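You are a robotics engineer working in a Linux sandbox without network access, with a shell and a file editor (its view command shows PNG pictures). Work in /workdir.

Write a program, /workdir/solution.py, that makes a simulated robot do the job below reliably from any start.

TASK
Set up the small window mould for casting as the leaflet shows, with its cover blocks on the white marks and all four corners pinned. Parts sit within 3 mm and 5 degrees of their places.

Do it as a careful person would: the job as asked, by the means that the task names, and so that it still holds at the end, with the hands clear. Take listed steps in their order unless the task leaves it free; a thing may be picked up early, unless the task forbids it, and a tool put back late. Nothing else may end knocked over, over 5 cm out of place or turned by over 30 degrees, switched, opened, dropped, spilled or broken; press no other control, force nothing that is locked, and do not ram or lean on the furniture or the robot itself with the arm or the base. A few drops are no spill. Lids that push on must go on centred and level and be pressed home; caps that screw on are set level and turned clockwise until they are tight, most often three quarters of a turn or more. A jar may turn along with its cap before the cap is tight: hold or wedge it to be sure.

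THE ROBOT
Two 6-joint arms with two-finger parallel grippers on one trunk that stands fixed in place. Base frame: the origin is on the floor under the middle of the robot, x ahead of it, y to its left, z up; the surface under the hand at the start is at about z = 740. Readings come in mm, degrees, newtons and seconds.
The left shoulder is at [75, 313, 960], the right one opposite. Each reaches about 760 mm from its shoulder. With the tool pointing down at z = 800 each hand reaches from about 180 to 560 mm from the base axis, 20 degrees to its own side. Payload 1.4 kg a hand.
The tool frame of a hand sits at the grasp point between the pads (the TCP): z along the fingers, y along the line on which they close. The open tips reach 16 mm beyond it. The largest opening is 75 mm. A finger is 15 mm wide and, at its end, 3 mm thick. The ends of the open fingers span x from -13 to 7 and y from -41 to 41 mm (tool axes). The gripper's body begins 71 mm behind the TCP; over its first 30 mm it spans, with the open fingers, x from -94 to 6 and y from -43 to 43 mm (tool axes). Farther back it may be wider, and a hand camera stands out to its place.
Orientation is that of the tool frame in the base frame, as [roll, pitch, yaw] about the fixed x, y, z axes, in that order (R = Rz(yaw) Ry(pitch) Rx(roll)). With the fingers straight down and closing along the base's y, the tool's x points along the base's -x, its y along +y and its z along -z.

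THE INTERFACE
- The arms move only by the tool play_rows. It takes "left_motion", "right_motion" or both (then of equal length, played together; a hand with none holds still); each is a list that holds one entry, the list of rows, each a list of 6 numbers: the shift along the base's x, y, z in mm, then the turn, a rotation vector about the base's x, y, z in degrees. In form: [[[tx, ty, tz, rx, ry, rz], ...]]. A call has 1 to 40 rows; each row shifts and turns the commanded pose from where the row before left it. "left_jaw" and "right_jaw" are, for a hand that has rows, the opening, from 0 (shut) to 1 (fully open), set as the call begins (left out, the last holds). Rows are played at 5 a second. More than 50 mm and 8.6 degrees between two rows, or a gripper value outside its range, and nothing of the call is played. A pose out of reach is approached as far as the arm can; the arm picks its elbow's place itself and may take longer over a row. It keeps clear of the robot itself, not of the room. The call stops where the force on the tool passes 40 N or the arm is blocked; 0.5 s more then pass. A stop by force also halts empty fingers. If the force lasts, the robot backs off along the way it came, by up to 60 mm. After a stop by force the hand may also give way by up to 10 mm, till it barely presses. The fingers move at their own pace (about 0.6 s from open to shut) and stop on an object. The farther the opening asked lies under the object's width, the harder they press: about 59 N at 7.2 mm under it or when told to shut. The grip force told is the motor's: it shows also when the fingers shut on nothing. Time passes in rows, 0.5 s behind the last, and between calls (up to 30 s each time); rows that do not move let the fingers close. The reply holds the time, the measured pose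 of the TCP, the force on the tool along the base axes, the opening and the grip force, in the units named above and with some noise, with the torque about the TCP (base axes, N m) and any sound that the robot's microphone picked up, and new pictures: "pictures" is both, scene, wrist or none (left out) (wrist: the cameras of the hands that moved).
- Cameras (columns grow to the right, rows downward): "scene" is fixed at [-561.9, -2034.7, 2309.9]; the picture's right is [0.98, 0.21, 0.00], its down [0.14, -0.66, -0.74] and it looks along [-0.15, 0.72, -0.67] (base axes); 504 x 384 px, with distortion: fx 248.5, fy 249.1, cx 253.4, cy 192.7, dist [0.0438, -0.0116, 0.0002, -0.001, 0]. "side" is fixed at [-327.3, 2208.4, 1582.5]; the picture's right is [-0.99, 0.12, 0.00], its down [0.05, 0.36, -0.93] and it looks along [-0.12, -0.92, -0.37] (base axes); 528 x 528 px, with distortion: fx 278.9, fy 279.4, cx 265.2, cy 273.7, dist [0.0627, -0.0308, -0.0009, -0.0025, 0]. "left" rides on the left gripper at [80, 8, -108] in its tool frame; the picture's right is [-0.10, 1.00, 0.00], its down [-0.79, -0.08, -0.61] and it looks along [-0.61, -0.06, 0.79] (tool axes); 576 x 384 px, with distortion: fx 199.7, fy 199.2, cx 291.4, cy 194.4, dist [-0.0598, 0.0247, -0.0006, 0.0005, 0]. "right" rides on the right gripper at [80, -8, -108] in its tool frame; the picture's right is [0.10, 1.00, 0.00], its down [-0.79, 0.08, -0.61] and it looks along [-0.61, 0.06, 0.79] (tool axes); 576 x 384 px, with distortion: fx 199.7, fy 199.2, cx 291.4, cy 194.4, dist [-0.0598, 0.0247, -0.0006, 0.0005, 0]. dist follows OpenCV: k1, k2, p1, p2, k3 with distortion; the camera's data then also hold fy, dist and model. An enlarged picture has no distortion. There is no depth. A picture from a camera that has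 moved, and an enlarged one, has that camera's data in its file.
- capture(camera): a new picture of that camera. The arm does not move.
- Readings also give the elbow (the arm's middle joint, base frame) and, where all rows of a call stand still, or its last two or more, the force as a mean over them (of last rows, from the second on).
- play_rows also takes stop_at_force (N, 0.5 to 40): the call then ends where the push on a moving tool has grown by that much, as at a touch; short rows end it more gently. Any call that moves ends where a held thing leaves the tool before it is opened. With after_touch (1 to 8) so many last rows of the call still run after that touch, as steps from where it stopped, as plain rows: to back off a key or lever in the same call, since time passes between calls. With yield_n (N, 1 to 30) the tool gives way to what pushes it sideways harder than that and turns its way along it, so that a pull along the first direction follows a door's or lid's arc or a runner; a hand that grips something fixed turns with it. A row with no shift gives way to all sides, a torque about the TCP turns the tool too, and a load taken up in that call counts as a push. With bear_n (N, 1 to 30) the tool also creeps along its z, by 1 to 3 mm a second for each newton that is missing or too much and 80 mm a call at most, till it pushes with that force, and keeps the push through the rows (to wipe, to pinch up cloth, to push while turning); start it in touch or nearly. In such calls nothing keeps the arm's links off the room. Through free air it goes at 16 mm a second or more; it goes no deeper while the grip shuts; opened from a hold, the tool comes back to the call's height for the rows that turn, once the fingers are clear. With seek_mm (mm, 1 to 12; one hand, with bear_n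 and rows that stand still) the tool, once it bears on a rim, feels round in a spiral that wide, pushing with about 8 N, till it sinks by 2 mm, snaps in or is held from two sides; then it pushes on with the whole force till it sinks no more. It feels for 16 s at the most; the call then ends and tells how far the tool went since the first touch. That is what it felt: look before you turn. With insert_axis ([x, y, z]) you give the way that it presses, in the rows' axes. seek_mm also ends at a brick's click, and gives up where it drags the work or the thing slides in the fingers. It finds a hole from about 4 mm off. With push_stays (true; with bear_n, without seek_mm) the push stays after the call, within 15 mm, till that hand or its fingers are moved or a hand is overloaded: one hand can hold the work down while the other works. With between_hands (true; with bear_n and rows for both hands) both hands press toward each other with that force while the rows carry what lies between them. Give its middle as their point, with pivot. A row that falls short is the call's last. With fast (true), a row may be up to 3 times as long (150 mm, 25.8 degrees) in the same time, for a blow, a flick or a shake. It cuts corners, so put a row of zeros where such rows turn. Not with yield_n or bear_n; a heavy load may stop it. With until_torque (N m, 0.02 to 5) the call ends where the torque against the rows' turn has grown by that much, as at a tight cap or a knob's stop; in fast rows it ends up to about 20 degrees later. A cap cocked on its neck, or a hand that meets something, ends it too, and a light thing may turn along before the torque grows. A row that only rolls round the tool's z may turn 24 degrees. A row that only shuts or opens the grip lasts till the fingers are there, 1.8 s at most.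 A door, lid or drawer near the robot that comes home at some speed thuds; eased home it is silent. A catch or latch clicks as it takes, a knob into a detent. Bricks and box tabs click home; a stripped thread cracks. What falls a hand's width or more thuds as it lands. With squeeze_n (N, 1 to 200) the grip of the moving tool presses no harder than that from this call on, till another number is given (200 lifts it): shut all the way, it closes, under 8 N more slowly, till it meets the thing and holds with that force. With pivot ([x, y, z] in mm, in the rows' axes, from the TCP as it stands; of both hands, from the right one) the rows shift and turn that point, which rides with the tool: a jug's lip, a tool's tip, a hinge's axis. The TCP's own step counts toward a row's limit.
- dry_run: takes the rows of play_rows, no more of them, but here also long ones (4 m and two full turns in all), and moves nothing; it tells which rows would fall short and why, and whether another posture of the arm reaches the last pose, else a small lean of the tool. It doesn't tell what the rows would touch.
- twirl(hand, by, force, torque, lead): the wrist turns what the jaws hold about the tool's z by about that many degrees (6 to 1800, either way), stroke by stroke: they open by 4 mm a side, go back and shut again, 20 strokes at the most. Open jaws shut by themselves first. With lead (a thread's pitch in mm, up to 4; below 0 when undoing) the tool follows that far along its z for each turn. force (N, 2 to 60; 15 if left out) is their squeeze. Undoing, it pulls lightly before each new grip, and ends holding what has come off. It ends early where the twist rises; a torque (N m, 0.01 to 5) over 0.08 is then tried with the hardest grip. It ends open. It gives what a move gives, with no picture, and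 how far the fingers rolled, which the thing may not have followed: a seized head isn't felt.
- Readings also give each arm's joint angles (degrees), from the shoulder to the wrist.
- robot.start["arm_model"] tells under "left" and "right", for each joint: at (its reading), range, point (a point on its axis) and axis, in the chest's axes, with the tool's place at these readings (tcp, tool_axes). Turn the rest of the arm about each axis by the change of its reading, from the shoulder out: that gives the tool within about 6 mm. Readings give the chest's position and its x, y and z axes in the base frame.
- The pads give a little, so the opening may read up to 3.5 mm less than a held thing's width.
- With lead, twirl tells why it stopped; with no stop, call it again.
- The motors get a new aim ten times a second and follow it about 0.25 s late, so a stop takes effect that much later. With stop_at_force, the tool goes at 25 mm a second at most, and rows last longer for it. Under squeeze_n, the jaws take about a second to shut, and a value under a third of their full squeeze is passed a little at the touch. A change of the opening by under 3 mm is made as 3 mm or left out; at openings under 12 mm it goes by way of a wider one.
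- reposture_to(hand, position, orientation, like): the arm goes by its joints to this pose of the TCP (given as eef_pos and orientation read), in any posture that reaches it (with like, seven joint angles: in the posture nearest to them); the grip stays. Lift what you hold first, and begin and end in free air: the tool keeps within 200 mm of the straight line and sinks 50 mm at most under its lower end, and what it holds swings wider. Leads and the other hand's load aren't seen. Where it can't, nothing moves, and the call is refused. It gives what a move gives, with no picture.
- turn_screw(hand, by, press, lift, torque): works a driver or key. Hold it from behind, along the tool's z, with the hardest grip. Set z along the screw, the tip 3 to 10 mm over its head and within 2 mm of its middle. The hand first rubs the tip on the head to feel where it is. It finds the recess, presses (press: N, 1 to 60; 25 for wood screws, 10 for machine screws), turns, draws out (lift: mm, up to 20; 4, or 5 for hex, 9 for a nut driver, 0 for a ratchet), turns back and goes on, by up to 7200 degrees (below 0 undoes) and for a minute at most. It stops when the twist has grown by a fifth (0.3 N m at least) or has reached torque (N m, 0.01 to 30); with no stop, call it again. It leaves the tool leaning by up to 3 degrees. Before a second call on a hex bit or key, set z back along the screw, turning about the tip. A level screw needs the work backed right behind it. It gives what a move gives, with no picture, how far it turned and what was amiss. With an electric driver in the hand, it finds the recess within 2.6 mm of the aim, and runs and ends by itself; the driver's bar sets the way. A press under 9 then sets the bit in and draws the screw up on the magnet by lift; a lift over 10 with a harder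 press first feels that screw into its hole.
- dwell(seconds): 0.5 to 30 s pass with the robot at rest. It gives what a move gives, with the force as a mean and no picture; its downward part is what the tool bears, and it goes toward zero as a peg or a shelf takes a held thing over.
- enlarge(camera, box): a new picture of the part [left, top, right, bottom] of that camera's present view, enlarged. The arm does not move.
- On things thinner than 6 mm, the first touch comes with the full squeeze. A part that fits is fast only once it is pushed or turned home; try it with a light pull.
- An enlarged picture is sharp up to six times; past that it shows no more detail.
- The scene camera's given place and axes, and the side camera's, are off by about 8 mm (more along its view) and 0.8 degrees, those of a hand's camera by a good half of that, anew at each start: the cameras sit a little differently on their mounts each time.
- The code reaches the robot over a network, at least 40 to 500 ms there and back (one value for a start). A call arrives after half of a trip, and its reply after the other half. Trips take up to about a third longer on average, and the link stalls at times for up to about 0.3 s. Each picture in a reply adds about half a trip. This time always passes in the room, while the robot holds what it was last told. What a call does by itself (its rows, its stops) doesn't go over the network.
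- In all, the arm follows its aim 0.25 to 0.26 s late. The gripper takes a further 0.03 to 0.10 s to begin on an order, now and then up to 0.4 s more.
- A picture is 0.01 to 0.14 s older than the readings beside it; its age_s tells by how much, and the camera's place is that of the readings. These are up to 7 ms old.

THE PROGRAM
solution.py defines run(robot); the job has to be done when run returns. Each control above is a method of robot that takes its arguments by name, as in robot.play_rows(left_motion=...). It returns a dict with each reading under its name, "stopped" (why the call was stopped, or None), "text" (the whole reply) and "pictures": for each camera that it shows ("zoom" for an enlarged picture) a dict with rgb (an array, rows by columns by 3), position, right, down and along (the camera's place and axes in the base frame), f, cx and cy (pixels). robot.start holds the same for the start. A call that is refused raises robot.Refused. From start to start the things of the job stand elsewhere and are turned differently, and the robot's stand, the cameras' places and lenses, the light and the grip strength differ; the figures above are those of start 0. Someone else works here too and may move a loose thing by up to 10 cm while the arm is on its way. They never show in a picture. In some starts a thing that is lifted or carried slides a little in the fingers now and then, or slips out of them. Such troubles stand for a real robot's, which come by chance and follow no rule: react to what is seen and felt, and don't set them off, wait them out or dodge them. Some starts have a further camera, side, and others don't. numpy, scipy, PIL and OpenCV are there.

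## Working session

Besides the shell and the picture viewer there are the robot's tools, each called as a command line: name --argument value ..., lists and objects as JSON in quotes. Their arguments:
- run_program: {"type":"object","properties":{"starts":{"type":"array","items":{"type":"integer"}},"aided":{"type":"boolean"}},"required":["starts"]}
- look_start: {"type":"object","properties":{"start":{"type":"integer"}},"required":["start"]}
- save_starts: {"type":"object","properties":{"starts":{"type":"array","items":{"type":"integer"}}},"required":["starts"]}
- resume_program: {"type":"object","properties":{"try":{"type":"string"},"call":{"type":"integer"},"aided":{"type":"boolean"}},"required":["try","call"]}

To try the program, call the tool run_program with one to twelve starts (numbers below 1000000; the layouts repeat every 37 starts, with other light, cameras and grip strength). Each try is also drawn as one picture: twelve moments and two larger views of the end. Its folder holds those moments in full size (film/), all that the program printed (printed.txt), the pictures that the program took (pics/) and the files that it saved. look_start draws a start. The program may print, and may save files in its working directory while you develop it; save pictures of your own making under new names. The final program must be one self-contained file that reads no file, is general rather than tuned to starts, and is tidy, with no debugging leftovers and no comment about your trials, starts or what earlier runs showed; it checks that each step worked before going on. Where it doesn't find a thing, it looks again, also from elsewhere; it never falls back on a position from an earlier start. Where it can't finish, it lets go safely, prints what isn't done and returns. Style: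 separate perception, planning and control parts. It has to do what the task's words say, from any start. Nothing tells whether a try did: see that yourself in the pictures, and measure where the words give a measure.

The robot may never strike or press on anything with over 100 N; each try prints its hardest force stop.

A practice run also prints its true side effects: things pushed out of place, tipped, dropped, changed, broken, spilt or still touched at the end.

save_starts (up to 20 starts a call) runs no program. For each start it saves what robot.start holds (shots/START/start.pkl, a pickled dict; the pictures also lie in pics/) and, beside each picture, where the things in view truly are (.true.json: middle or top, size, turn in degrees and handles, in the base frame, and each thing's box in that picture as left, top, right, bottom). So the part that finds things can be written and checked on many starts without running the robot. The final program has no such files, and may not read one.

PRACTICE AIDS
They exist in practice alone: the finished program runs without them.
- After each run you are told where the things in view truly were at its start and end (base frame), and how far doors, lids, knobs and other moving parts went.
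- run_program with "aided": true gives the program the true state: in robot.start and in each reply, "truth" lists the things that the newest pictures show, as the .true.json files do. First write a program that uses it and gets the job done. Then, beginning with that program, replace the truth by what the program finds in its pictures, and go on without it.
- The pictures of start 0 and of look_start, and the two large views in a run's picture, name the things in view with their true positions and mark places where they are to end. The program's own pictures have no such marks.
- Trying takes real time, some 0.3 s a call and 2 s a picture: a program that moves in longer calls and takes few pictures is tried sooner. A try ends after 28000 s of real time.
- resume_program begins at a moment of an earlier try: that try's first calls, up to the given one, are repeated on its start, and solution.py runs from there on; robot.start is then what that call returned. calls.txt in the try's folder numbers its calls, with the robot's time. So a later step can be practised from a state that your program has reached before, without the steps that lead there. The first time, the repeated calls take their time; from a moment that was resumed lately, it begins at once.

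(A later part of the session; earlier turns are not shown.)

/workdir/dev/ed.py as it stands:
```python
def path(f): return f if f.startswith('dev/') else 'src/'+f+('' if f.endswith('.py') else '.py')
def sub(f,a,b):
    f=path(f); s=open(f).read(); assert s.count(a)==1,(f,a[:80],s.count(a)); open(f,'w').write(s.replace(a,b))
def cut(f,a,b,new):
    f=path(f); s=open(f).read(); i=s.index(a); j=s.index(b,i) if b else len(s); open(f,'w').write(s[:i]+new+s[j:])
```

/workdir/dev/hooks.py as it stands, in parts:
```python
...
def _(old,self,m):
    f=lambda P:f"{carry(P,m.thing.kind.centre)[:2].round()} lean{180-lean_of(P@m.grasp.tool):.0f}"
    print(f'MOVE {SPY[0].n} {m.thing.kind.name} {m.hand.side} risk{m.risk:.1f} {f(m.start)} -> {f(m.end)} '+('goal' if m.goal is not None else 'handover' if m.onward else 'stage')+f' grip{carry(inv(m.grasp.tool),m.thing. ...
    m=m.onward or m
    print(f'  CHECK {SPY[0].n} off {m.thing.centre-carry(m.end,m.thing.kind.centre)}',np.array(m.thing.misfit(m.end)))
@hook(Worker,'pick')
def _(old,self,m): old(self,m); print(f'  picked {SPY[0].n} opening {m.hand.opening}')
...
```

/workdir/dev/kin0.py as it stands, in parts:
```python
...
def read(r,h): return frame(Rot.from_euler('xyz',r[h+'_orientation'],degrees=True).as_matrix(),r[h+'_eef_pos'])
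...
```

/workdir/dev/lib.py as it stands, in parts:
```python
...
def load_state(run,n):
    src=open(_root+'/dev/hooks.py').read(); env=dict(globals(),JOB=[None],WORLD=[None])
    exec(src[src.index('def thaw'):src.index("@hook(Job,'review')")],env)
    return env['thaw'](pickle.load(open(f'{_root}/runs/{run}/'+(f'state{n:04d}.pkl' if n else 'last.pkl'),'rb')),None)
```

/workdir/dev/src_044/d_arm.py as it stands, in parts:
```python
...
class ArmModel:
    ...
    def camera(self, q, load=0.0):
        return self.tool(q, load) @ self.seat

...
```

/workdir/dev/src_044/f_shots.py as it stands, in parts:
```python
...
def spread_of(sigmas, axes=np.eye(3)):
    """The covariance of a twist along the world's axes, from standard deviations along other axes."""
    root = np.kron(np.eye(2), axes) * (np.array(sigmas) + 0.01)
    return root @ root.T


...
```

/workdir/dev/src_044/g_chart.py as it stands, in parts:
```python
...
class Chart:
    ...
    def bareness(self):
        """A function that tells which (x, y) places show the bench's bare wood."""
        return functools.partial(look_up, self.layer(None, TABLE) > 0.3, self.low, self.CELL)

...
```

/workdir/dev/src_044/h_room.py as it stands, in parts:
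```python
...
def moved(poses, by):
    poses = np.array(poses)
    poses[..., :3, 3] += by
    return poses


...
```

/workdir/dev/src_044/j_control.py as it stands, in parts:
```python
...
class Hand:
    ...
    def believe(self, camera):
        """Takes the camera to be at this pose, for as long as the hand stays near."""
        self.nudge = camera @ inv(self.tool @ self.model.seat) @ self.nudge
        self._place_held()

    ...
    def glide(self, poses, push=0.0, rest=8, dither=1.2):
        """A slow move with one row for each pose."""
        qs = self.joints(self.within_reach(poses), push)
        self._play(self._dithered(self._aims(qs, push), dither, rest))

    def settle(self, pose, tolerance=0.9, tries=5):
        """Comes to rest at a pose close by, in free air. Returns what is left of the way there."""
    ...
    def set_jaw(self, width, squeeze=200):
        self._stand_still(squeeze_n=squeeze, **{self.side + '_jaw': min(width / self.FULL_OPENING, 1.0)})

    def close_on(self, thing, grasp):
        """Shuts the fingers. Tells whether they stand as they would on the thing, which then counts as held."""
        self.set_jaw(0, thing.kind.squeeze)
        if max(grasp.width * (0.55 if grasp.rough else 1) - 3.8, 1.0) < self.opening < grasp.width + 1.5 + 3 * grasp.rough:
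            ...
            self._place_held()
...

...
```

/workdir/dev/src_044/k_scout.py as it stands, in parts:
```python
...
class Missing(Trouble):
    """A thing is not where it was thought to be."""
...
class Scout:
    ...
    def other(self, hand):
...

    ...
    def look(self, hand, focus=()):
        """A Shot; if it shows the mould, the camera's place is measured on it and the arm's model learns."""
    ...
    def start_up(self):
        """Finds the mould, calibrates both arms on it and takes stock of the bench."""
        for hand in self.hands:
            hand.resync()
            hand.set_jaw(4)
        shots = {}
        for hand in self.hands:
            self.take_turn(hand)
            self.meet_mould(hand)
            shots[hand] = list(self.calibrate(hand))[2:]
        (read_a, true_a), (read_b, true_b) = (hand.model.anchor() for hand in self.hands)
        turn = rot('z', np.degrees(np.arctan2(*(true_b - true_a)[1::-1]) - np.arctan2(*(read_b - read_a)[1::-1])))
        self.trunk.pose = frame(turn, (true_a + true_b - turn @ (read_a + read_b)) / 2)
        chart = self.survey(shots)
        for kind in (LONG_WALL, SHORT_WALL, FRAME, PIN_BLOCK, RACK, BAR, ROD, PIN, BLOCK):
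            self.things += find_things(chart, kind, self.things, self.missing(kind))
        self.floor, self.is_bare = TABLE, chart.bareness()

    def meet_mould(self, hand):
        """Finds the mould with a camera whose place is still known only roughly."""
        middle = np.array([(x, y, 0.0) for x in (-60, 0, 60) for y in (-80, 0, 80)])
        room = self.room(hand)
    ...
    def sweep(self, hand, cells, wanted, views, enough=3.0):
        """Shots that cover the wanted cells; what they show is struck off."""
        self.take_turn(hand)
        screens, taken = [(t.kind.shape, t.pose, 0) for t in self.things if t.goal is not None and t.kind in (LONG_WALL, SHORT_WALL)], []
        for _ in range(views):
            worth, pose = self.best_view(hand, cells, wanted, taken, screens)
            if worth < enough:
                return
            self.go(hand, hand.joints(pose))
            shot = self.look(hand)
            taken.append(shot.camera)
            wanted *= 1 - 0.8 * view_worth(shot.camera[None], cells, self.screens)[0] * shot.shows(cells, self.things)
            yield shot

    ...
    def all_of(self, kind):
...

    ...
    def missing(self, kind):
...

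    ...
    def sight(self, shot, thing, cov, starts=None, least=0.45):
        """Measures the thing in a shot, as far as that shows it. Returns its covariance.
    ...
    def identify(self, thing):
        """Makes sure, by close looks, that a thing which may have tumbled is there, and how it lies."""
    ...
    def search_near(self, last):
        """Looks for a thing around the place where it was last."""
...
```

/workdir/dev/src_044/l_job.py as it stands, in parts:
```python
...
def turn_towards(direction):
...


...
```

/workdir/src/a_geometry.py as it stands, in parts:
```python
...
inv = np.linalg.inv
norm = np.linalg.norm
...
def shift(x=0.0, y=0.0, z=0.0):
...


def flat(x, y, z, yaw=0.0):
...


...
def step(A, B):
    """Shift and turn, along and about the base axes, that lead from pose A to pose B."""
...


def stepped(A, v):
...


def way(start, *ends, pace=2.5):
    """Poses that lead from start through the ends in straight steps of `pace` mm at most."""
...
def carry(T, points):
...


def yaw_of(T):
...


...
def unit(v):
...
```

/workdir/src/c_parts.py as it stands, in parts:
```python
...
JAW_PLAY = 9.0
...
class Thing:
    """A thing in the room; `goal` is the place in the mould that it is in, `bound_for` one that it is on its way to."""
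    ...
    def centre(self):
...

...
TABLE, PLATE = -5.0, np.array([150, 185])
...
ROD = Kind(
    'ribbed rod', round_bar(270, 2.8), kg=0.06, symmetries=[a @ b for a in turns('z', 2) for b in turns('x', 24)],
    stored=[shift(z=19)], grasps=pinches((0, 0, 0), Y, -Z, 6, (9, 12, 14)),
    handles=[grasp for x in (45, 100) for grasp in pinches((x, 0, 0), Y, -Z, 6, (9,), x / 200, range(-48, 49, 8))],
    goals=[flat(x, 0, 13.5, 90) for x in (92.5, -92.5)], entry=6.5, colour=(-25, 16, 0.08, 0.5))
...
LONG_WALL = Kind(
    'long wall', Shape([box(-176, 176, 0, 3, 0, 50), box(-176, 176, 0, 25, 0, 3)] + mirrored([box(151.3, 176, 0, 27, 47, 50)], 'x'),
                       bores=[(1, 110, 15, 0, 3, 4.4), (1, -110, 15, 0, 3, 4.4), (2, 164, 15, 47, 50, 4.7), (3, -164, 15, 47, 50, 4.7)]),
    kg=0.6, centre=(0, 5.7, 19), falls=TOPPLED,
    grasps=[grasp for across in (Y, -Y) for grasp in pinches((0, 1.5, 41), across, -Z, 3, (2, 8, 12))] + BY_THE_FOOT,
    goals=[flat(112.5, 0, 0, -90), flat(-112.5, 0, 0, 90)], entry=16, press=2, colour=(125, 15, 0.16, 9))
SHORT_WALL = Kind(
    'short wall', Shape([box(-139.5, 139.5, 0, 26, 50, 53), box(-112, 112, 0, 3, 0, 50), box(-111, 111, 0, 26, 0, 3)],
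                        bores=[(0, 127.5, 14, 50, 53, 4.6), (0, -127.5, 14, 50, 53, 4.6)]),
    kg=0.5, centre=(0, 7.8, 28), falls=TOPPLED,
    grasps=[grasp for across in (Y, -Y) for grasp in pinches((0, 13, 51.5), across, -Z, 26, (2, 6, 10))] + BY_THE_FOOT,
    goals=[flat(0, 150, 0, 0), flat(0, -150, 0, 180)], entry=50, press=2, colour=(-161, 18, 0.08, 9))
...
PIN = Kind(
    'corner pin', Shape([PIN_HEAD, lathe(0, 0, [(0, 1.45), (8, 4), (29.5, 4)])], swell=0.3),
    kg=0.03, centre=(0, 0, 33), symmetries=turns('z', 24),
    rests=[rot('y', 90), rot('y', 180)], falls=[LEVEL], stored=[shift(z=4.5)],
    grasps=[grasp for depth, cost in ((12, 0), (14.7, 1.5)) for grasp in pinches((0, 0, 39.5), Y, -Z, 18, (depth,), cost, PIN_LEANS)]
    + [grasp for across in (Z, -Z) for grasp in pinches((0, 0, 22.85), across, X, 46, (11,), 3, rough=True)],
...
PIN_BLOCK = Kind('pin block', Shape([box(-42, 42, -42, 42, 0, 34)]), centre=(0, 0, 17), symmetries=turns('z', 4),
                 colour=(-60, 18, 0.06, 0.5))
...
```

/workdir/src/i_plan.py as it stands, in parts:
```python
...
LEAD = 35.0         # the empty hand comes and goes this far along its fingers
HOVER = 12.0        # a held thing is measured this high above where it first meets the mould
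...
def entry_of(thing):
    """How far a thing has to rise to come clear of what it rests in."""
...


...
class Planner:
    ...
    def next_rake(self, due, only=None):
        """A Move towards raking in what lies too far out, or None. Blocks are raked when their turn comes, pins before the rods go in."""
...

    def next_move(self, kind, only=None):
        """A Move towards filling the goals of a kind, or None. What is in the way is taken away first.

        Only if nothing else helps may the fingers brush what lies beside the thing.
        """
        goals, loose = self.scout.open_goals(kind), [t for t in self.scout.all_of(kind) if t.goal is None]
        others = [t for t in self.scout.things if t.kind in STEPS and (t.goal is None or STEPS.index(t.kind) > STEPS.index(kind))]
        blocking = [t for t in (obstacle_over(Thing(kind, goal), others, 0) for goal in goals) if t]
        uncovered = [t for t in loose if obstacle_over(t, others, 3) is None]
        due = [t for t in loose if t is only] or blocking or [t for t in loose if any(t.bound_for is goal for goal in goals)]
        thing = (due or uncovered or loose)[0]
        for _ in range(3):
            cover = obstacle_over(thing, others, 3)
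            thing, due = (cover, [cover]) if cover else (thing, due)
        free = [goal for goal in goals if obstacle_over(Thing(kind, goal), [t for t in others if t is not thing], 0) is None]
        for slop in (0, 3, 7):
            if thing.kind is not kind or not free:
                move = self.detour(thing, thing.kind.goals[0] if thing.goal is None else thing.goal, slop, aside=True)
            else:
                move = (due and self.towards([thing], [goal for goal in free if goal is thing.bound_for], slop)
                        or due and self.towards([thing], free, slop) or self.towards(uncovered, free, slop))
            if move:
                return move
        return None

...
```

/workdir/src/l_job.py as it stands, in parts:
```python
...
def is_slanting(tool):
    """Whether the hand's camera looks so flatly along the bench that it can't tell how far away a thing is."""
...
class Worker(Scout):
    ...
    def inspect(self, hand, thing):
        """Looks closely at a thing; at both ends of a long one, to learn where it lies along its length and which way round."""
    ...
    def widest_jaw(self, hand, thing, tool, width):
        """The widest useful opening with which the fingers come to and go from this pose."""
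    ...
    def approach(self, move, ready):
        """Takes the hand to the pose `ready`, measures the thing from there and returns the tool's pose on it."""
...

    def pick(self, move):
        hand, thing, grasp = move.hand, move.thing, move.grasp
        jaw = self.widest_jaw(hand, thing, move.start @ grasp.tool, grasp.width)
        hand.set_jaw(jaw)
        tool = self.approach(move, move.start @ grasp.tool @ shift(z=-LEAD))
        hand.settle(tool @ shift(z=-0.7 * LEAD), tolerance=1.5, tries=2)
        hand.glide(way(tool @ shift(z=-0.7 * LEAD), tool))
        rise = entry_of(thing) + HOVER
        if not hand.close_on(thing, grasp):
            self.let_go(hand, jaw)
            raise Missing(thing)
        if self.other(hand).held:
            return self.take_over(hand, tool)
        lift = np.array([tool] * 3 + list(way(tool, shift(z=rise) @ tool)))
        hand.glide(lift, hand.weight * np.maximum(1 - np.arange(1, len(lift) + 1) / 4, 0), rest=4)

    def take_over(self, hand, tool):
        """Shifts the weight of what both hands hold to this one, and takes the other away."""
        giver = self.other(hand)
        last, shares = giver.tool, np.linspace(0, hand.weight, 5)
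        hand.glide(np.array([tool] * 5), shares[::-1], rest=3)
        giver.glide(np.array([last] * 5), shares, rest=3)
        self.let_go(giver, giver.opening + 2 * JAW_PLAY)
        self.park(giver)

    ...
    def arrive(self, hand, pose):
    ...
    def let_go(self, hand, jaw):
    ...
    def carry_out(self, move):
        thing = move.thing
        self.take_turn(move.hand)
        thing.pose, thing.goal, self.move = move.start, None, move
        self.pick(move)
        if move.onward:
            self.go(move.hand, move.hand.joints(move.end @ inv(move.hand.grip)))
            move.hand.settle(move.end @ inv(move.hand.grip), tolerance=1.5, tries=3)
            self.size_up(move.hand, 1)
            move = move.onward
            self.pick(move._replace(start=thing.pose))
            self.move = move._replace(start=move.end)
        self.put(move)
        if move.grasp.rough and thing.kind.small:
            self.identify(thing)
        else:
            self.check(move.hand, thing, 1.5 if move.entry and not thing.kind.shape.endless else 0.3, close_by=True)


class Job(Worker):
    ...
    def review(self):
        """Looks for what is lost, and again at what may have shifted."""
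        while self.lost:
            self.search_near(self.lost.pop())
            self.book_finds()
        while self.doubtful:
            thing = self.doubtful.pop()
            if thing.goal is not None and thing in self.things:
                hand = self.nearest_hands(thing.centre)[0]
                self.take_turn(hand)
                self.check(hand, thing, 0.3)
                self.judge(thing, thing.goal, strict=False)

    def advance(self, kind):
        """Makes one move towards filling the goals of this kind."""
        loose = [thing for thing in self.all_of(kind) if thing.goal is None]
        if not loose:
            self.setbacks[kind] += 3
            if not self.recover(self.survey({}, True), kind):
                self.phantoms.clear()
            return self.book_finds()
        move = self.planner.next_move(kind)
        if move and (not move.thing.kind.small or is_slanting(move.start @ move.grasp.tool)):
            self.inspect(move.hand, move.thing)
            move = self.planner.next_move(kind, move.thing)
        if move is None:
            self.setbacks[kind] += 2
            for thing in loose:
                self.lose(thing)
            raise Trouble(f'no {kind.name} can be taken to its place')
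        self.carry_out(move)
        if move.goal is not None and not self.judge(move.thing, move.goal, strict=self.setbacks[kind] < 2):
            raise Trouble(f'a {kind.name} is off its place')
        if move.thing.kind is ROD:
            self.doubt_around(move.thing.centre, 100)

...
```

View /workdir/pics/mont.png

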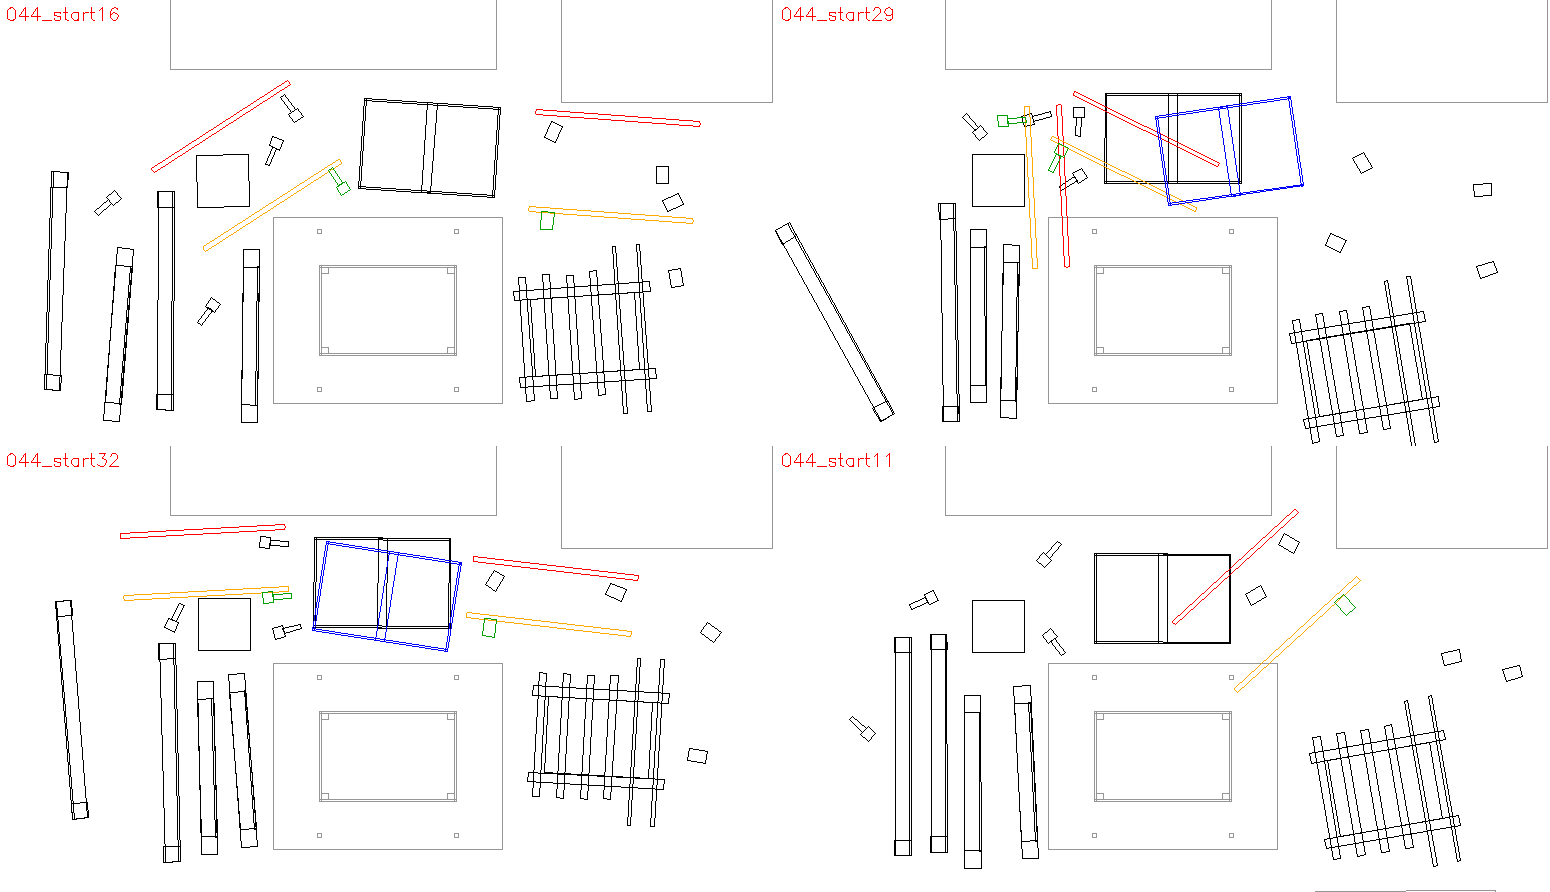

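View /tmp/m1.png

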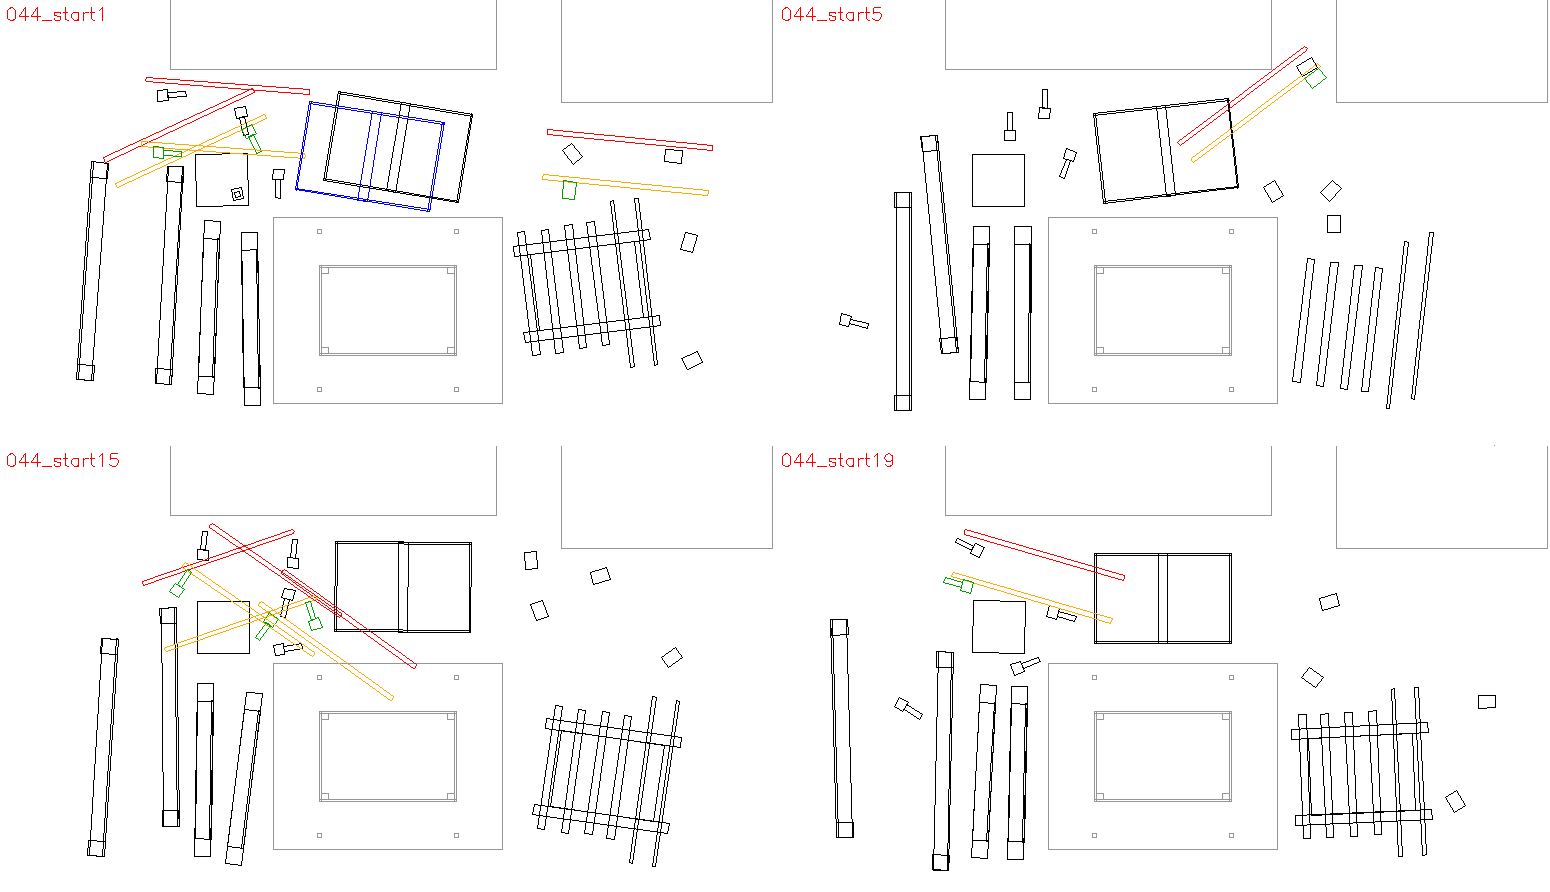

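```bash
cd /workdir; cat > dev/ee.py <<'EOF'
from ed import *
f='l_job.py'
cut(f,'    def pick(self, move):','    def take_over(','''    def take_hold(self, move):
        """Closes the fingers on the thing. Returns the tool's pose."""
        hand, thing, grasp = move.hand, move.thing, move.grasp
        jaw = self.widest_jaw(hand, thing, move.start @ grasp.tool, grasp.width)
        hand.set_jaw(jaw)
        tool = self.approach(move, move.start @ grasp.tool @ shift(z=-LEAD))
        hand.settle(tool @ shift(z=-0.7 * LEAD), tolerance=1.5, tries=2)
        hand.glide(way(tool @ shift(z=-0.7 * LEAD), tool))
        bias = hand.bias
        if thing.kind.small and norm(step(hand.tool, tool)[:3]) > 1.3:
            hand.settle(tool, tolerance=1.1, tries=4)
        hand.bias = bias
        if not hand.close_on(thing, grasp):
            self.let_go(hand, jaw)
            raise Missing(thing)
        return tool

    def pick(self, move):
        hand, tool = move.hand, self.take_hold(move)
        if self.other(hand).held:
            return self.take_over(hand, tool)
        lift = np.array([tool] * 3 + list(way(tool, shift(z=entry_of(move.thing) + HOVER) @ tool)))
        hand.glide(lift, hand.weight * np.maximum(1 - np.arange(1, len(lift) + 1) / 4, 0), rest=4)

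    def drag(self, move):
        """Slides a thing over the bench, which bears its weight, and lets go once the arm no longer pulls."""
        hand, tool = move.hand, self.take_hold(move)
        try:
            end = move.stroke.motion @ tool
            hand.glide(way(tool, end, pace=3), hand.weight, rest=5)
            lag = step(hand.tools(hand.q, hand.weight), end)[:3] * (1, 1, 0)
            hand.glide(way(end, moved(end, lag.clip(-15, 15))), hand.weight, rest=5)
            hand.glide(hand.tools(hand.q, hand.weight)[None], hand.weight, rest=5)
        finally:
            pose = hand.tools(hand.q, hand.weight) @ hand.grip
            self.let_go(hand, hand.opening + 2 * JAW_PLAY)
            move.thing.pose = flat(*pose[:2, 3], TABLE, yaw_of(pose))
        self.identify(move.thing)

    def rake(self, move):
        """Sets the held rod's end down behind a small thing and draws that along the bench."""
        hand, pushed, before = move.hand, move.stroke.pushed, move.stroke.pushed.centre
        tools = way_along(move, hand.grip)
        self.arrive(hand, tools[0])
        shot = self.look(hand, pushed.features)
        with contextlib.suppress(Missing):
            self.sight(shot, pushed, spread_of((0.8, 3, 0.3, 0.3, 0.3, 8), turn_towards(before - shot.camera[:3, 3])))
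            hand.believe(shot.camera)
        tools = moved(tools, (pushed.centre - before) * (1, 1, 0))
        hand.settle(tools[0], tolerance=1.5, tries=2)
        hand.glide(way(*tools, pace=3), rest=4)
        pushed.pose = move.stroke.motion @ pushed.pose

''')
sub(f,'''        self.pick(move)
        if move.onward:''','''        if move.stroke and not move.stroke.pushed:
            return self.drag(move)
        self.pick(move)
        if move.stroke:
            return self.rake(move)
        if move.onward:''')
sub(f,'''            self.search_near(self.lost.pop())
''','''            last = self.lost.pop()
            self.things = [thing for thing in self.things if thing is not last]
            self.search_near(last)
''')
sub(f,'''        move = self.planner.next_move(kind)
        if move and (not move.thing.kind.small or is_slanting(move.start @ move.grasp.tool)):
            self.inspect(move.hand, move.thing)
            move = self.planner.next_move(kind, move.thing)
''','''        move = self.planner.next_move(kind)
        if move and (not move.thing.kind.small or is_slanting(move.start @ move.grasp.tool)):
            if move.stroke and move.stroke.pushed:
                self.identify(move.stroke.pushed)
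            self.inspect(move.hand, move.thing)
            move = self.planner.next_move(kind, move.thing)
''')
sub(f,'''        self.carry_out(move)
        if move.goal is not None and''','''        if move.stroke:
            self.setbacks[kind] += 0.25
            self.lost += [move.stroke.pushed] * bool(move.stroke.pushed)
        self.carry_out(move)
        if move.goal is not None and''')
sub(f,"if move.thing.kind is ROD:\n","if move.thing.kind is ROD and not move.stroke:\n")
f='i_plan.py'
sub(f,'''    def next_move(self, kind, only=None):
        """A Move towards filling the goals of a kind, or None. What is in the way is taken away first.
''','''    def next_move(self, kind, only=None):
        """A Move towards filling the goals of a kind, or None. It is a Move with the thing `only`, if that serves."""
        return self.next_rake(kind, only) or self.next_transport(kind, only)

    def next_transport(self, kind, only):
        """A Move that brings a thing nearer to a goal of its kind, or takes away what is in the way; or None.
''')
s=open('src/i_plan.py').read()+'''

def way_along(move, grip):
    """The tool poses of a rake's stroke: from above, down until the rod's end bears on the bench, along, and off the thing."""
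    level, motion = move.end @ inv(grip), move.stroke.motion
    lever = min(carry(move.end, ROD.outline), key=lambda point: point[2]) - level[:3, 3]
    dipped = stepped(level, np.r_[0, 0, 0, np.cross(Z, unit(lever)) * np.degrees(4 / norm(lever))])
    top, off = shift(z=move.entry + HOVER), moved(motion @ level, -4 * unit(motion[:3, 3]))
    return np.array([top @ level, dipped, motion @ dipped, off, top @ off])
'''
open('src/i_plan.py','w').write(s)
f='k_scout.py'
sub(f,'''        self.floor, self.is_bare = TABLE, chart.bareness()
''','''        self.floor, self.is_bare = TABLE, chart.bareness()
        for holder in 2 * self.all_of(PIN_BLOCK):
            if self.missing(PIN):
                self.search_near(Thing(PIN, holder.pose))
''')
sub(f,"if t.goal is not None and t.kind in (LONG_WALL, SHORT_WALL)], []","if t.kind in (LONG_WALL, SHORT_WALL, PIN_BLOCK)], []")
f='dev/hooks.py'
sub(f,"""+('goal' if m.goal is not None else 'handover' if m.onward else 'stage')+""","""+('goal' if m.goal is not None else 'handover' if m.onward else 'stage' if not m.stroke else f"RAKE {m.stroke.pushed.kind.name} {m.stroke.pushed.centre[:2].round()} by {m.stroke.motion[:2,3].round()}" if m.stroke.pushed else f"DRAG to {carry(m.stroke.motion,m.thing.centre)[:2].round()} turn {yaw_of(m.stroke.motion):.0f}")+""")
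sub(f,"""    m=m.onward or m
""","""    m=m.onward or m
    if m.stroke: return
""")
EOF
python dev/ee.py; python dev/mk.py dev/hooks.py; grep -n "phantoms" src/g_chart.py; sed -n '/^def find_things/,$p' src/g_chart.py; cat dev/s.py
```

```text
built 2895 lines
204:def find_things(chart, kind, things, count, fallen=False, phantoms=()):
207:    Guesses count less near phantoms, things that turned out not to be there.
209:    guesses = [(score - 0.3 * sum(t.kind is kind and norm(t.centre - thing.centre) < 0.15 * kind.radius + 10 for t in phantoms), thing)
def find_things(chart, kind, things, count, fallen=False, phantoms=()):
    """Up to `count` further things of a kind: guessed from the chart, confirmed by their edges.

    Guesses count less near phantoms, things that turned out not to be there.
    """
    guesses = [(score - 0.3 * sum(t.kind is kind and norm(t.centre - thing.centre) < 0.15 * kind.radius + 10 for t in phantoms), thing)
               for score, thing in (strewn if fallen else laid_out)(chart, kind, things) if score > 0.25]
    fixtures, found = [t for t in things if t.kind in (MOULD, BENCH_BACK, PIN_BLOCK, kind)], []
    least = (0.9 if kind.small else 0.7) - 0.1 * fallen
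    possible = ((score, thing) for score, thing in sorted(guesses, key=lambda guess: -guess[0])
                if is_possible(thing, fixtures + [sure for merit, sure in found if merit > least + 0.35], not fallen))
    for score, thing in itertools.islice(possible, count + 4 + 2 * fallen):
        shots = best_shots(chart.shots, thing, things)
        if shots:
            cov = loose_spread(thing) if fallen else spread_of((2.5, 2.5, 0, 0, 0, 10) if kind.small else (5, 5, 0, 0, 0, 1))
            fit, _ = best_fit(shots, thing, things, cov, tumbled_poses(thing) if fallen else rival_poses(thing))
            if fit.count > 25 and fit.support > 0.35:
                found.append((fit.support + 0.5 * score, thing))
                thing.dev = (fit.support, score)
    accepted = []
    for merit, thing in sorted(found, key=lambda entry: -entry[0]):
        if merit > least and is_possible(thing, things + accepted, not fallen):
            accepted.append(thing)
    return accepted[:count]
# compact summary of logs: python dev/s.py RUN [starts...]   (K=kind filter)
import sys,glob,re,os
run=sys.argv[1]; K=os.environ.get('K','')
for d in sorted(glob.glob(f'runs/{run}_start*'),key=lambda d:int(d.split('start')[1])):
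    if sys.argv[2:] and d.split('start')[1] not in sys.argv[2:]: continue
    out=[]; cur=None; err=''
    for l in open(d+'/log.txt'):
        l=l.rstrip(); c=lambda s:re.sub(r'\s+',' ',s).replace('[ ','[').replace(' ]',']').replace('. ',' ').replace('.]',']').replace('.,',',')
        if l.startswith('MOVE'):
            m=re.match(r'MOVE (\d+) (\w+) (\w+) (\w)\w+ risk(\S+) (\[.*?\]) lean(\d+) -> (\[.*?\]) lean(\d+) (\w+).*askew(\d)',l)
            out.append(f"{m[1]} {m[3] if m[3]!='wall' else m[2]} {m[4]}{m[5]}{'*'*int(m[11])} {c(m[6])}{m[7]}>{c(m[8])}{m[9]}{'' if m[10]=='goal' else ' '+m[10]}")
        elif l.startswith('      measure'): err=c(l[l.find(' err'):]).split(' yaw')[0] if ' err' in l else ''
        elif l.startswith('  lower'):
            if 'False' in l: out[-1]+=' F'+c(l.split('False ')[1]).rsplit(' ',3)[0]+']'
        elif l.startswith('  CHECK') and not out[-1][0].isdigit(): out.append('  '+c(l))
        elif l.startswith('  CHECK'): out[-1]+=' ok' if float(c(l).split('[')[-1].split()[0])<2 and float(c(l).split()[-1][:-1])<3 else ' OFF'+c(l.split('off ')[1])+err
        elif l.startswith('  stock'):
            if 'SHORT' in l or out: out.append('  '+c(l)[:90])
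        elif l.startswith(('    ','STATE','  picked')): pass
        elif l.startswith(('wall {','STOP','RECOVER')): pass
        else: out.append('  '+c(l)[:200])
    if K: out=[o for o in out if o.startswith(' ') or any(k in o.split()[1] for k in K.split(','))]
    if os.environ.get('B'): out=[o for o in out if not(o.endswith(' ok') and ' F[' not in o)]
    print('==',d.split('_')[1]); print('\n'.join(out))
```

```bash
cd /workdir; python - <<'EOF'
import sys; sys.path.insert(0,'dev')
from ed import *
sub('dev/s.py',"""' '+m[10]}")""","""' '+c(l[m.start(10):].split(' grip')[0])}")""")
EOF
```

```text
(no output)
```

run_program --starts '[32,15]' --aided true

```text
start 32: the program ran to its end; ended at 4187 s after 1289 calls; force stops 3, the hardest at 40 N; side effects: none; picture: runs/045_start32/film.png
truly, at the start (base frame, mm): cover block middle [716.0, -173.0, 748.0], turned -123.0 degrees; cover block middle [430.0, -498.0, 748.0], turned -10.0 degrees; cover block middle [631.0, -521.0, 748.0], turned 142.0 degrees; cover block middle [697.0, -367.0, 748.0], turned -22.0 degrees; short grille bar middle [465.0, -243.0, 762.0], turned -3.0 degrees; short grille bar middle [463.0, -281.0, 762.0], turned -3.0 degrees; short grille bar middle [461.0, -319.0, 762.0], turned -3.0 degrees; short grille bar middle [459.0, -357.0, 762.0], turned -3.0 degrees; ribbed rod middle [457.0, -395.0, 759.0], turned -3.0 degrees; ribbed rod middle [455.0, -433.0, 759.0], turned -3.0 degrees; core frame middle [710.0, 9.0, 749.0], turned -90.0 degrees; long mould wall middle [434.0, 353.0, 765.0], turned 2.0 degrees; long mould wall middle [501.0, 508.0, 765.0], turned -176.0 degrees; short mould wall middle [424.0, 233.0, 767.0], turned 4.0 degrees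; short mould wall middle [409.0, 290.0, 767.0], turned 2.0 degrees; corner pin middle [652.0, 343.0, 749.0], turned -115.0 degrees
truly, at the end (base frame, mm): short grille bar middle [431.0, -66.0, 770.0], turned 0.0 degrees; short grille bar middle [430.0, 22.0, 770.0], turned 0.0 degrees; short grille bar middle [429.0, 65.0, 770.0], turned 0.0 degrees; short grille bar middle [429.0, -22.0, 770.0], turned 0.0 degrees; ribbed rod middle [338.0, 0.0, 758.0], turned -90.0 degrees; core frame middle [430.0, 0.0, 786.0], turned -90.0 degrees; long mould wall middle [556.0, 0.0, 770.0], turned -90.0 degrees; long mould wall middle [303.0, -1.0, 770.0], turned 90.0 degrees; short mould wall middle [429.0, 162.0, 772.0], turned 0.0 degrees; short mould wall middle [429.0, -164.0, 772.0], turned 180.0 degrees; corner pin middle [811.0, 198.0, 749.0], turned -179.0 degrees; corner pin middle [557.0, 164.0, 791.0], turned 1.0 degrees; corner pin middle [685.0, 222.0, 749.0], turned 111.0 degrees; pin block middle [635.0, 268.0, 757.0], turned -92.0 degrees; leaflet middle [914.0, -9.0, 873.0], turned -90.0 degrees; bar rest middle [460.0, -339.0, 751.0], turned -93.0 degrees
EXC RuntimeError('dev limit') ['run:2888', 'run:2764', 'finish:2749', 'work:2719']
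calls 1289 t 4186.2 cpu 825 placed 17
wall {'reposture_to': 3, 'nreposture_to': 8, 'play_rows': 1447, 'nplay_rows': 798, 'play_rowsP': 233, 'nplay_rowsP': 271, 'enlarge': 94, 'nenlarge': 212}

start 15: the program ran to its end; ended at 1720 s after 509 calls; force stops 0; side effects: none; picture: runs/045_start15/film.png
truly, at the start (base frame, mm): cover block middle [590.0, -358.0, 748.0], turned 36.0 degrees; cover block middle [665.0, -143.0, 748.0], turned -67.0 degrees; cover block middle [746.0, -129.0, 748.0], turned 93.0 degrees; cover block middle [720.0, -242.0, 748.0], turned 18.0 degrees; short grille bar middle [412.0, -159.0, 762.0], turned -8.0 degrees; short grille bar middle [406.0, -197.0, 762.0], turned -8.0 degrees; short grille bar middle [401.0, -234.0, 762.0], turned -8.0 degrees; short grille bar middle [396.0, -272.0, 762.0], turned -8.0 degrees; ribbed rod middle [390.0, -309.0, 759.0], turned -8.0 degrees; ribbed rod middle [385.0, -347.0, 759.0], turned -8.0 degrees; core frame middle [703.0, 76.0, 749.0], turned -90.0 degrees; long mould wall middle [493.0, 452.0, 765.0], turned 1.0 degrees; long mould wall middle [445.0, 559.0, 765.0], turned -3.0 degrees; short mould wall middle [394.0, 332.0, 767.0], turned -7.0 degrees; short mould wall middle [408.0, 396.0, 767.0], turned -1.0 degrees; corner pin middle [772.0, 396.0, 749.0], turned -97.0 degrees
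truly, at the end (base frame, mm): cover block middle [523.0, 201.0, 753.0], turned 91.0 degrees; cover block middle [383.0, 95.0, 753.0], turned -84.0 degrees; cover block middle [336.0, 1.0, 753.0], turned 90.0 degrees; cover block middle [524.0, 1.0, 753.0], turned 91.0 degrees; short grille bar middle [412.0, -159.0, 762.0], turned -8.0 degrees; short grille bar middle [406.0, -197.0, 762.0], turned -8.0 degrees; short grille bar middle [401.0, -234.0, 762.0], turned -8.0 degrees; short grille bar middle [396.0, -272.0, 762.0], turned -8.0 degrees; ribbed rod middle [390.0, -309.0, 759.0], turned -8.0 degrees; ribbed rod middle [385.0, -347.0, 759.0], turned -8.0 degrees; core frame middle [703.0, 76.0, 749.0], turned -90.0 degrees; long mould wall middle [493.0, 452.0, 765.0], turned 1.0 degrees; long mould wall middle [445.0, 559.0, 765.0], turned -3.0 degrees; short mould wall middle [394.0, 332.0, 767.0], turned -7.0 degrees; short mould wall middle [408.0, 396.0, 767.0], turned -1.0 degrees; corner pin middle [772.0, 396.0, 749.0], turned -97.0 degrees
EXC RuntimeError('dev limit') ['run:2888', 'run:2764', 'finish:2749', 'work:2719']
calls 509 t 1720.1 cpu 303 placed 3
wall {'reposture_to': 1, 'nreposture_to': 3, 'play_rows': 445, 'nplay_rows': 322, 'play_rowsP': 116, 'nplay_rowsP': 148, 'enlarge': 15, 'nenlarge': 36}
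```

```bash
cd /workdir; B=1 python dev/s.py 045
```

```text
== start15
102 block l4.4 [-13 6]6>[92 100]6 OFF[0.8 -2 0.1] [2.2 0.2] err[0.3 -0 0.6]
  a cover block is off its place
159 block r10.9 [234 -242]36>[-9 9]36 stage OFF[1.3 1.9 0.1] [2.3 0.1] err[0.1 -0.2 0.6]
188 block r4.8 [-8 11]24>[-92 -100]24
  the right arm stopped: stopped in row 6 (right hand): the held thing left the tool; the commanded pose is now the measured one
   stock cover block [((-141.0), (124.0), (0.54), (0.7)), ((127.0), (128.0), (0.49), (0.77))
   IDENT 213 no cover block at [-141 124 5]
   IDENT 216 no cover block at [127 128 17]
   stock cover block [] FALLEN
250 block l5.7 [-3 2]24>[92 -100]24 OFF[1.4 1.4 0] [2 0.7] err[-0.1 0.4 0.5]
285 block r13.1 [314 -229]54>[-13 -4]54 stage OFF[2.4 -0.7 0] [2.5 1] err[-0.5 0.5 0.5]
   stock cover block [((-40.0), (-650.0), (0.59), (0.75)), ((135.0), (174.0), (0.55), (0.71)
   IDENT 385 no cover block at [-39 -649 13]
   IDENT 392 no cover block at [134 179 13]
   IDENT 399 no cover block at [-63 -655 12]
   stock cover block [((132.0), (176.0), (0.48), (0.74))] FALLEN
   IDENT 435 no cover block at [132 176 10]
   stock cover block [((144.0), (170.0), (0.47), (0.72))] FALLEN
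   IDENT 472 no cover block at [144 170 6]
   stock cover block [((132.0), (178.0), (0.62), (0.76))] FALLEN
   IDENT 509 no cover block at [132 178 9]
  EXC RuntimeError('dev limit') ['run:2888', 'run:2764', 'finish:2749', 'work:2719']
  calls 509 t 1720.1 cpu 303 placed 3
== start32
   stock corner pin [((202.0), (171.0), (0.73), (0.85)), ((338.0), (196.0), (0.74), (0.81)),
   stock cover block [((285.0), (-173.0), (0.84), (0.79)), ((-1.0), (-499.0), (0.76), (0.94)
   stock corner pin [((190.0), (171.0), (0.63), (0.85)), ((333.0), (203.0), (0.62), (0.8)), 
   IDENT 89 no corner pin at [197 176 14]
   IDENT 95 no corner pin at [329 193 16]
   IDENT 101 no corner pin at [255 243 36]
   stock corner pin [((190.0), (170.0), (0.6), (0.51)), ((333.0), (203.0), (0.62), (0.47))] 
   IDENT 113 no corner pin at [193 172 14]
   IDENT 119 corner pin at [335 196 4] z-axis [0.1 1 0] err[112.5 -156.7 -0.2] yaw-5 tilt91
   stock corner pin [((329.0), (206.0), (0.7), (0.53)), ((263.0), (244.0), (0.74), (0.27))] 
   IDENT 133 no corner pin at [330 199 17]
   IDENT 136 no corner pin at [263 244 27]
   stock corner pin [((329.0), (201.0), (0.73), (0.15))] FALLEN
   IDENT 152 corner pin at [337 196 4] z-axis [0.1 1 -0] err[113.4 -156.7 -0.1] yaw-40 tilt91
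152 block r9.7 [-1 -499]0>[-8 1]0 stage
  a cover block is not where it was
   stock cover block [((57.0), (-533.0), (0.78), (0.92)), ((-82.0), (-653.0), (0.54), (0.56)
   IDENT 172 cover block at [58 -533 3] z-axis [-0 0 1] err[-0.4 0.2 0.5] yaw-0 tilt0
   IDENT 341 cover block at [286 -173 3] z-axis [-0 -0 1] err[-0.5 0.1 0.5] yaw0 tilt0
345 rod r7.5 [26 -396]0>[278 -69]46 RAKE cover block [286 -173] by [-122 -47]
   IDENT 380 ribbed rod at [26 -396 15] z-axis [-0 -0 1] err[0.3 -0.7 1.2] yaw-0 tilt0
   stock cover block [((178.0), (-211.0), (0.8), (0.91)), ((132.0), (-177.0), (0.53), (0.69)
   IDENT 394 cover block at [180 -209 3] z-axis [-0 -0 1] err[0.6 -0.4 0.5] yaw-0 tilt0
394 block r11.0 [180 -209]18>[-13 -14]18 stage OFF[0.2 2.4 0.1] [2.5 0.5] err[0.1 0.8 0.6]
443 rod r19.1 [26 -395]0>[0 22]15 stage
  the right arm stopped: stopped in row 28 (right hand): the held thing left the tool; the commanded pose is now the measured one
   stock ribbed rod [((3.0), (23.0), (0.98), (0.37))] FALLEN
   IDENT 472 ribbed rod at [6 22 23] z-axis [-0 -0 1] err[-0.4 0.2 -0.2] yaw-0 tilt0
  REVIEW 475 cover block True [0.1 0.5 -0] [0.5 0.2]
  REVIEW 478 cover block True [-0.2 -0.7 0.1] [0.7 0.3]
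  REVIEW 482 cover block True [-0.7 -0.2 -0] [0.7 0.4]
  REVIEW 485 cover block True [1.3 1 0.1] [1.7 1.6]
   IDENT 492 corner pin at [337 195 4] z-axis [0.1 1 -0] err[-1 -0.7 -0.1] yaw86 tilt91
496 rod l15.2 [6 22]43>[361 303]60 RAKE corner pin [337 195] by [-100 -1]
   IDENT 534 ribbed rod at [4 22 23] z-axis [0 0.7 0.7] err[-0.2 -0.1 -0.2] yaw0 tilt0
   stock corner pin [((259.0), (200.0), (0.68), (0.88))] FALLEN
   IDENT 548 corner pin at [260 199 4] z-axis [0.2 1 -0] err[-0.4 -1 -0.1] yaw83 tilt91
  REVIEW 586 cover block True [-0 0.8 -0] [0.8 0.2]
  REVIEW 590 cover block True [0.3 -0.1 0] [0.3 0.4]
  REVIEW 620 cover block True [-1.8 0.2 0.1] [1.8 0.9]
  REVIEW 624 cover block True [0.4 0.9 0.1] [1 1.1]
750 frame l12.9 [280 8]42>[280 8]42 DRAG to [249 8] turn -9
   IDENT 771 core frame at [252 13 5] z-axis [0 -0 1] err[0.4 0.5 -0.5] yaw-0 tilt0
897 short r3.2 [-180 12]0>[-0 -158]0
  the right arm stopped: stopped in row 5 (right hand): the held thing left the tool; the commanded pose is now the measured one
   stock short wall [((-175.0), (9.0), (0.93), (0.68)), ((13.0), (246.0), (0.63), (0.43)), (
   IDENT 925 short wall at [-165 9 24] z-axis [0 -0 1] err[0.2 -0.3 0.7] yaw0 tilt0
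  REVIEW 934 ribbed rod True [0.2 -0.2 0] [0.2 0.2]
  REVIEW 938 cover block True [-0.1 0.6 0] [0.6 0.3]
  REVIEW 942 cover block True [0.4 0.1 0] [0.4 0.2]
  REVIEW 951 grille bar True [-0.2 -0.7 0] [0.4 0.5]
  REVIEW 959 grille bar True [-0.5 -0.2 -0.5] [0.6 0.2]
  REVIEW 968 grille bar True [-1 0.9 0.2] [1.1 0.5]
  REVIEW 976 grille bar True [0.5 -0.1 0.4] [0.6 0.3]
1020 short l3.2 [-6 227]1>[0 158]0 OFF[-0.2 -2.1 -0.3] [2.1 1] err[-0.2 -1.1 -0.9]
  a short wall is off its place
1053 short l3.6 [-0 156]18>[0 158]18 OFF[-1.6 -1.8 -0.4] [2.4 0.7] err[-0.6 -0.8 -1]
1153 pin l14.2 [260 199]31>[-94 420]10 stage
  the left arm stopped: stopped in row 6 (left hand): the held thing left the tool; the commanded pose is now the measured one
   stock corner pin [((286.0), (200.0), (0.77), (0.82))] FALLEN
   IDENT 1184 corner pin at [286 200 4] z-axis [0.1 1 -0] err[-0.4 -0.5 -0.1] yaw25 tilt91
1184 pin l17.5 [286 200]46>[-130 388]10 stage
  a corner pin is not where it was
   stock corner pin [((365.0), (202.0), (0.77), (0.9)), ((133.0), (137.0), (0.67), (0.55))] 
   IDENT 1212 corner pin at [363 205 4] z-axis [-0.2 1 -0] err[0 -0.1 -0.1] yaw11 tilt91
   IDENT 1218 no corner pin at [139 135 15]
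1221 pin l25.1* [361 205]58>[-98 -228]17 stage
  the left arm stopped: stopped in row 19 (left hand): the force on the tool passed its limit at 40 N (the readings are from after the stop); the commanded pose is now the measured one
1233 pin l28.0* [362 205]58>[-119 231]4 stage
  a corner pin is not where it was
   stock corner pin [((377.0), (208.0), (0.83), (0.54))] FALLEN
   IDENT 1261 corner pin at [377 209 4] z-axis [-0.2 1 -0] err[-1.4 0.8 -0.1] yaw51 tilt91
1264 pin l28.1* [376 207]62>[-121 227]4 stage
  the left arm stopped: stopped in row 15 (left hand): the force on the tool passed its limit at 40 N (the readings are from after the stop); the commanded pose is now the measured one
1276 pin l30.4* [377 208]62>[-122 222]3 stage
  the left arm stopped: stopped in row 22 (left hand): the force on the tool passed its limit at 40 N (the readings are from after the stop); the commanded pose is now the measured one
  no corner pin can be taken to its place
  EXC RuntimeError('dev limit') ['run:2888', 'run:2764', 'finish:2749', 'work:2719']
  calls 1289 t 4186.2 cpu 825 placed 17
```

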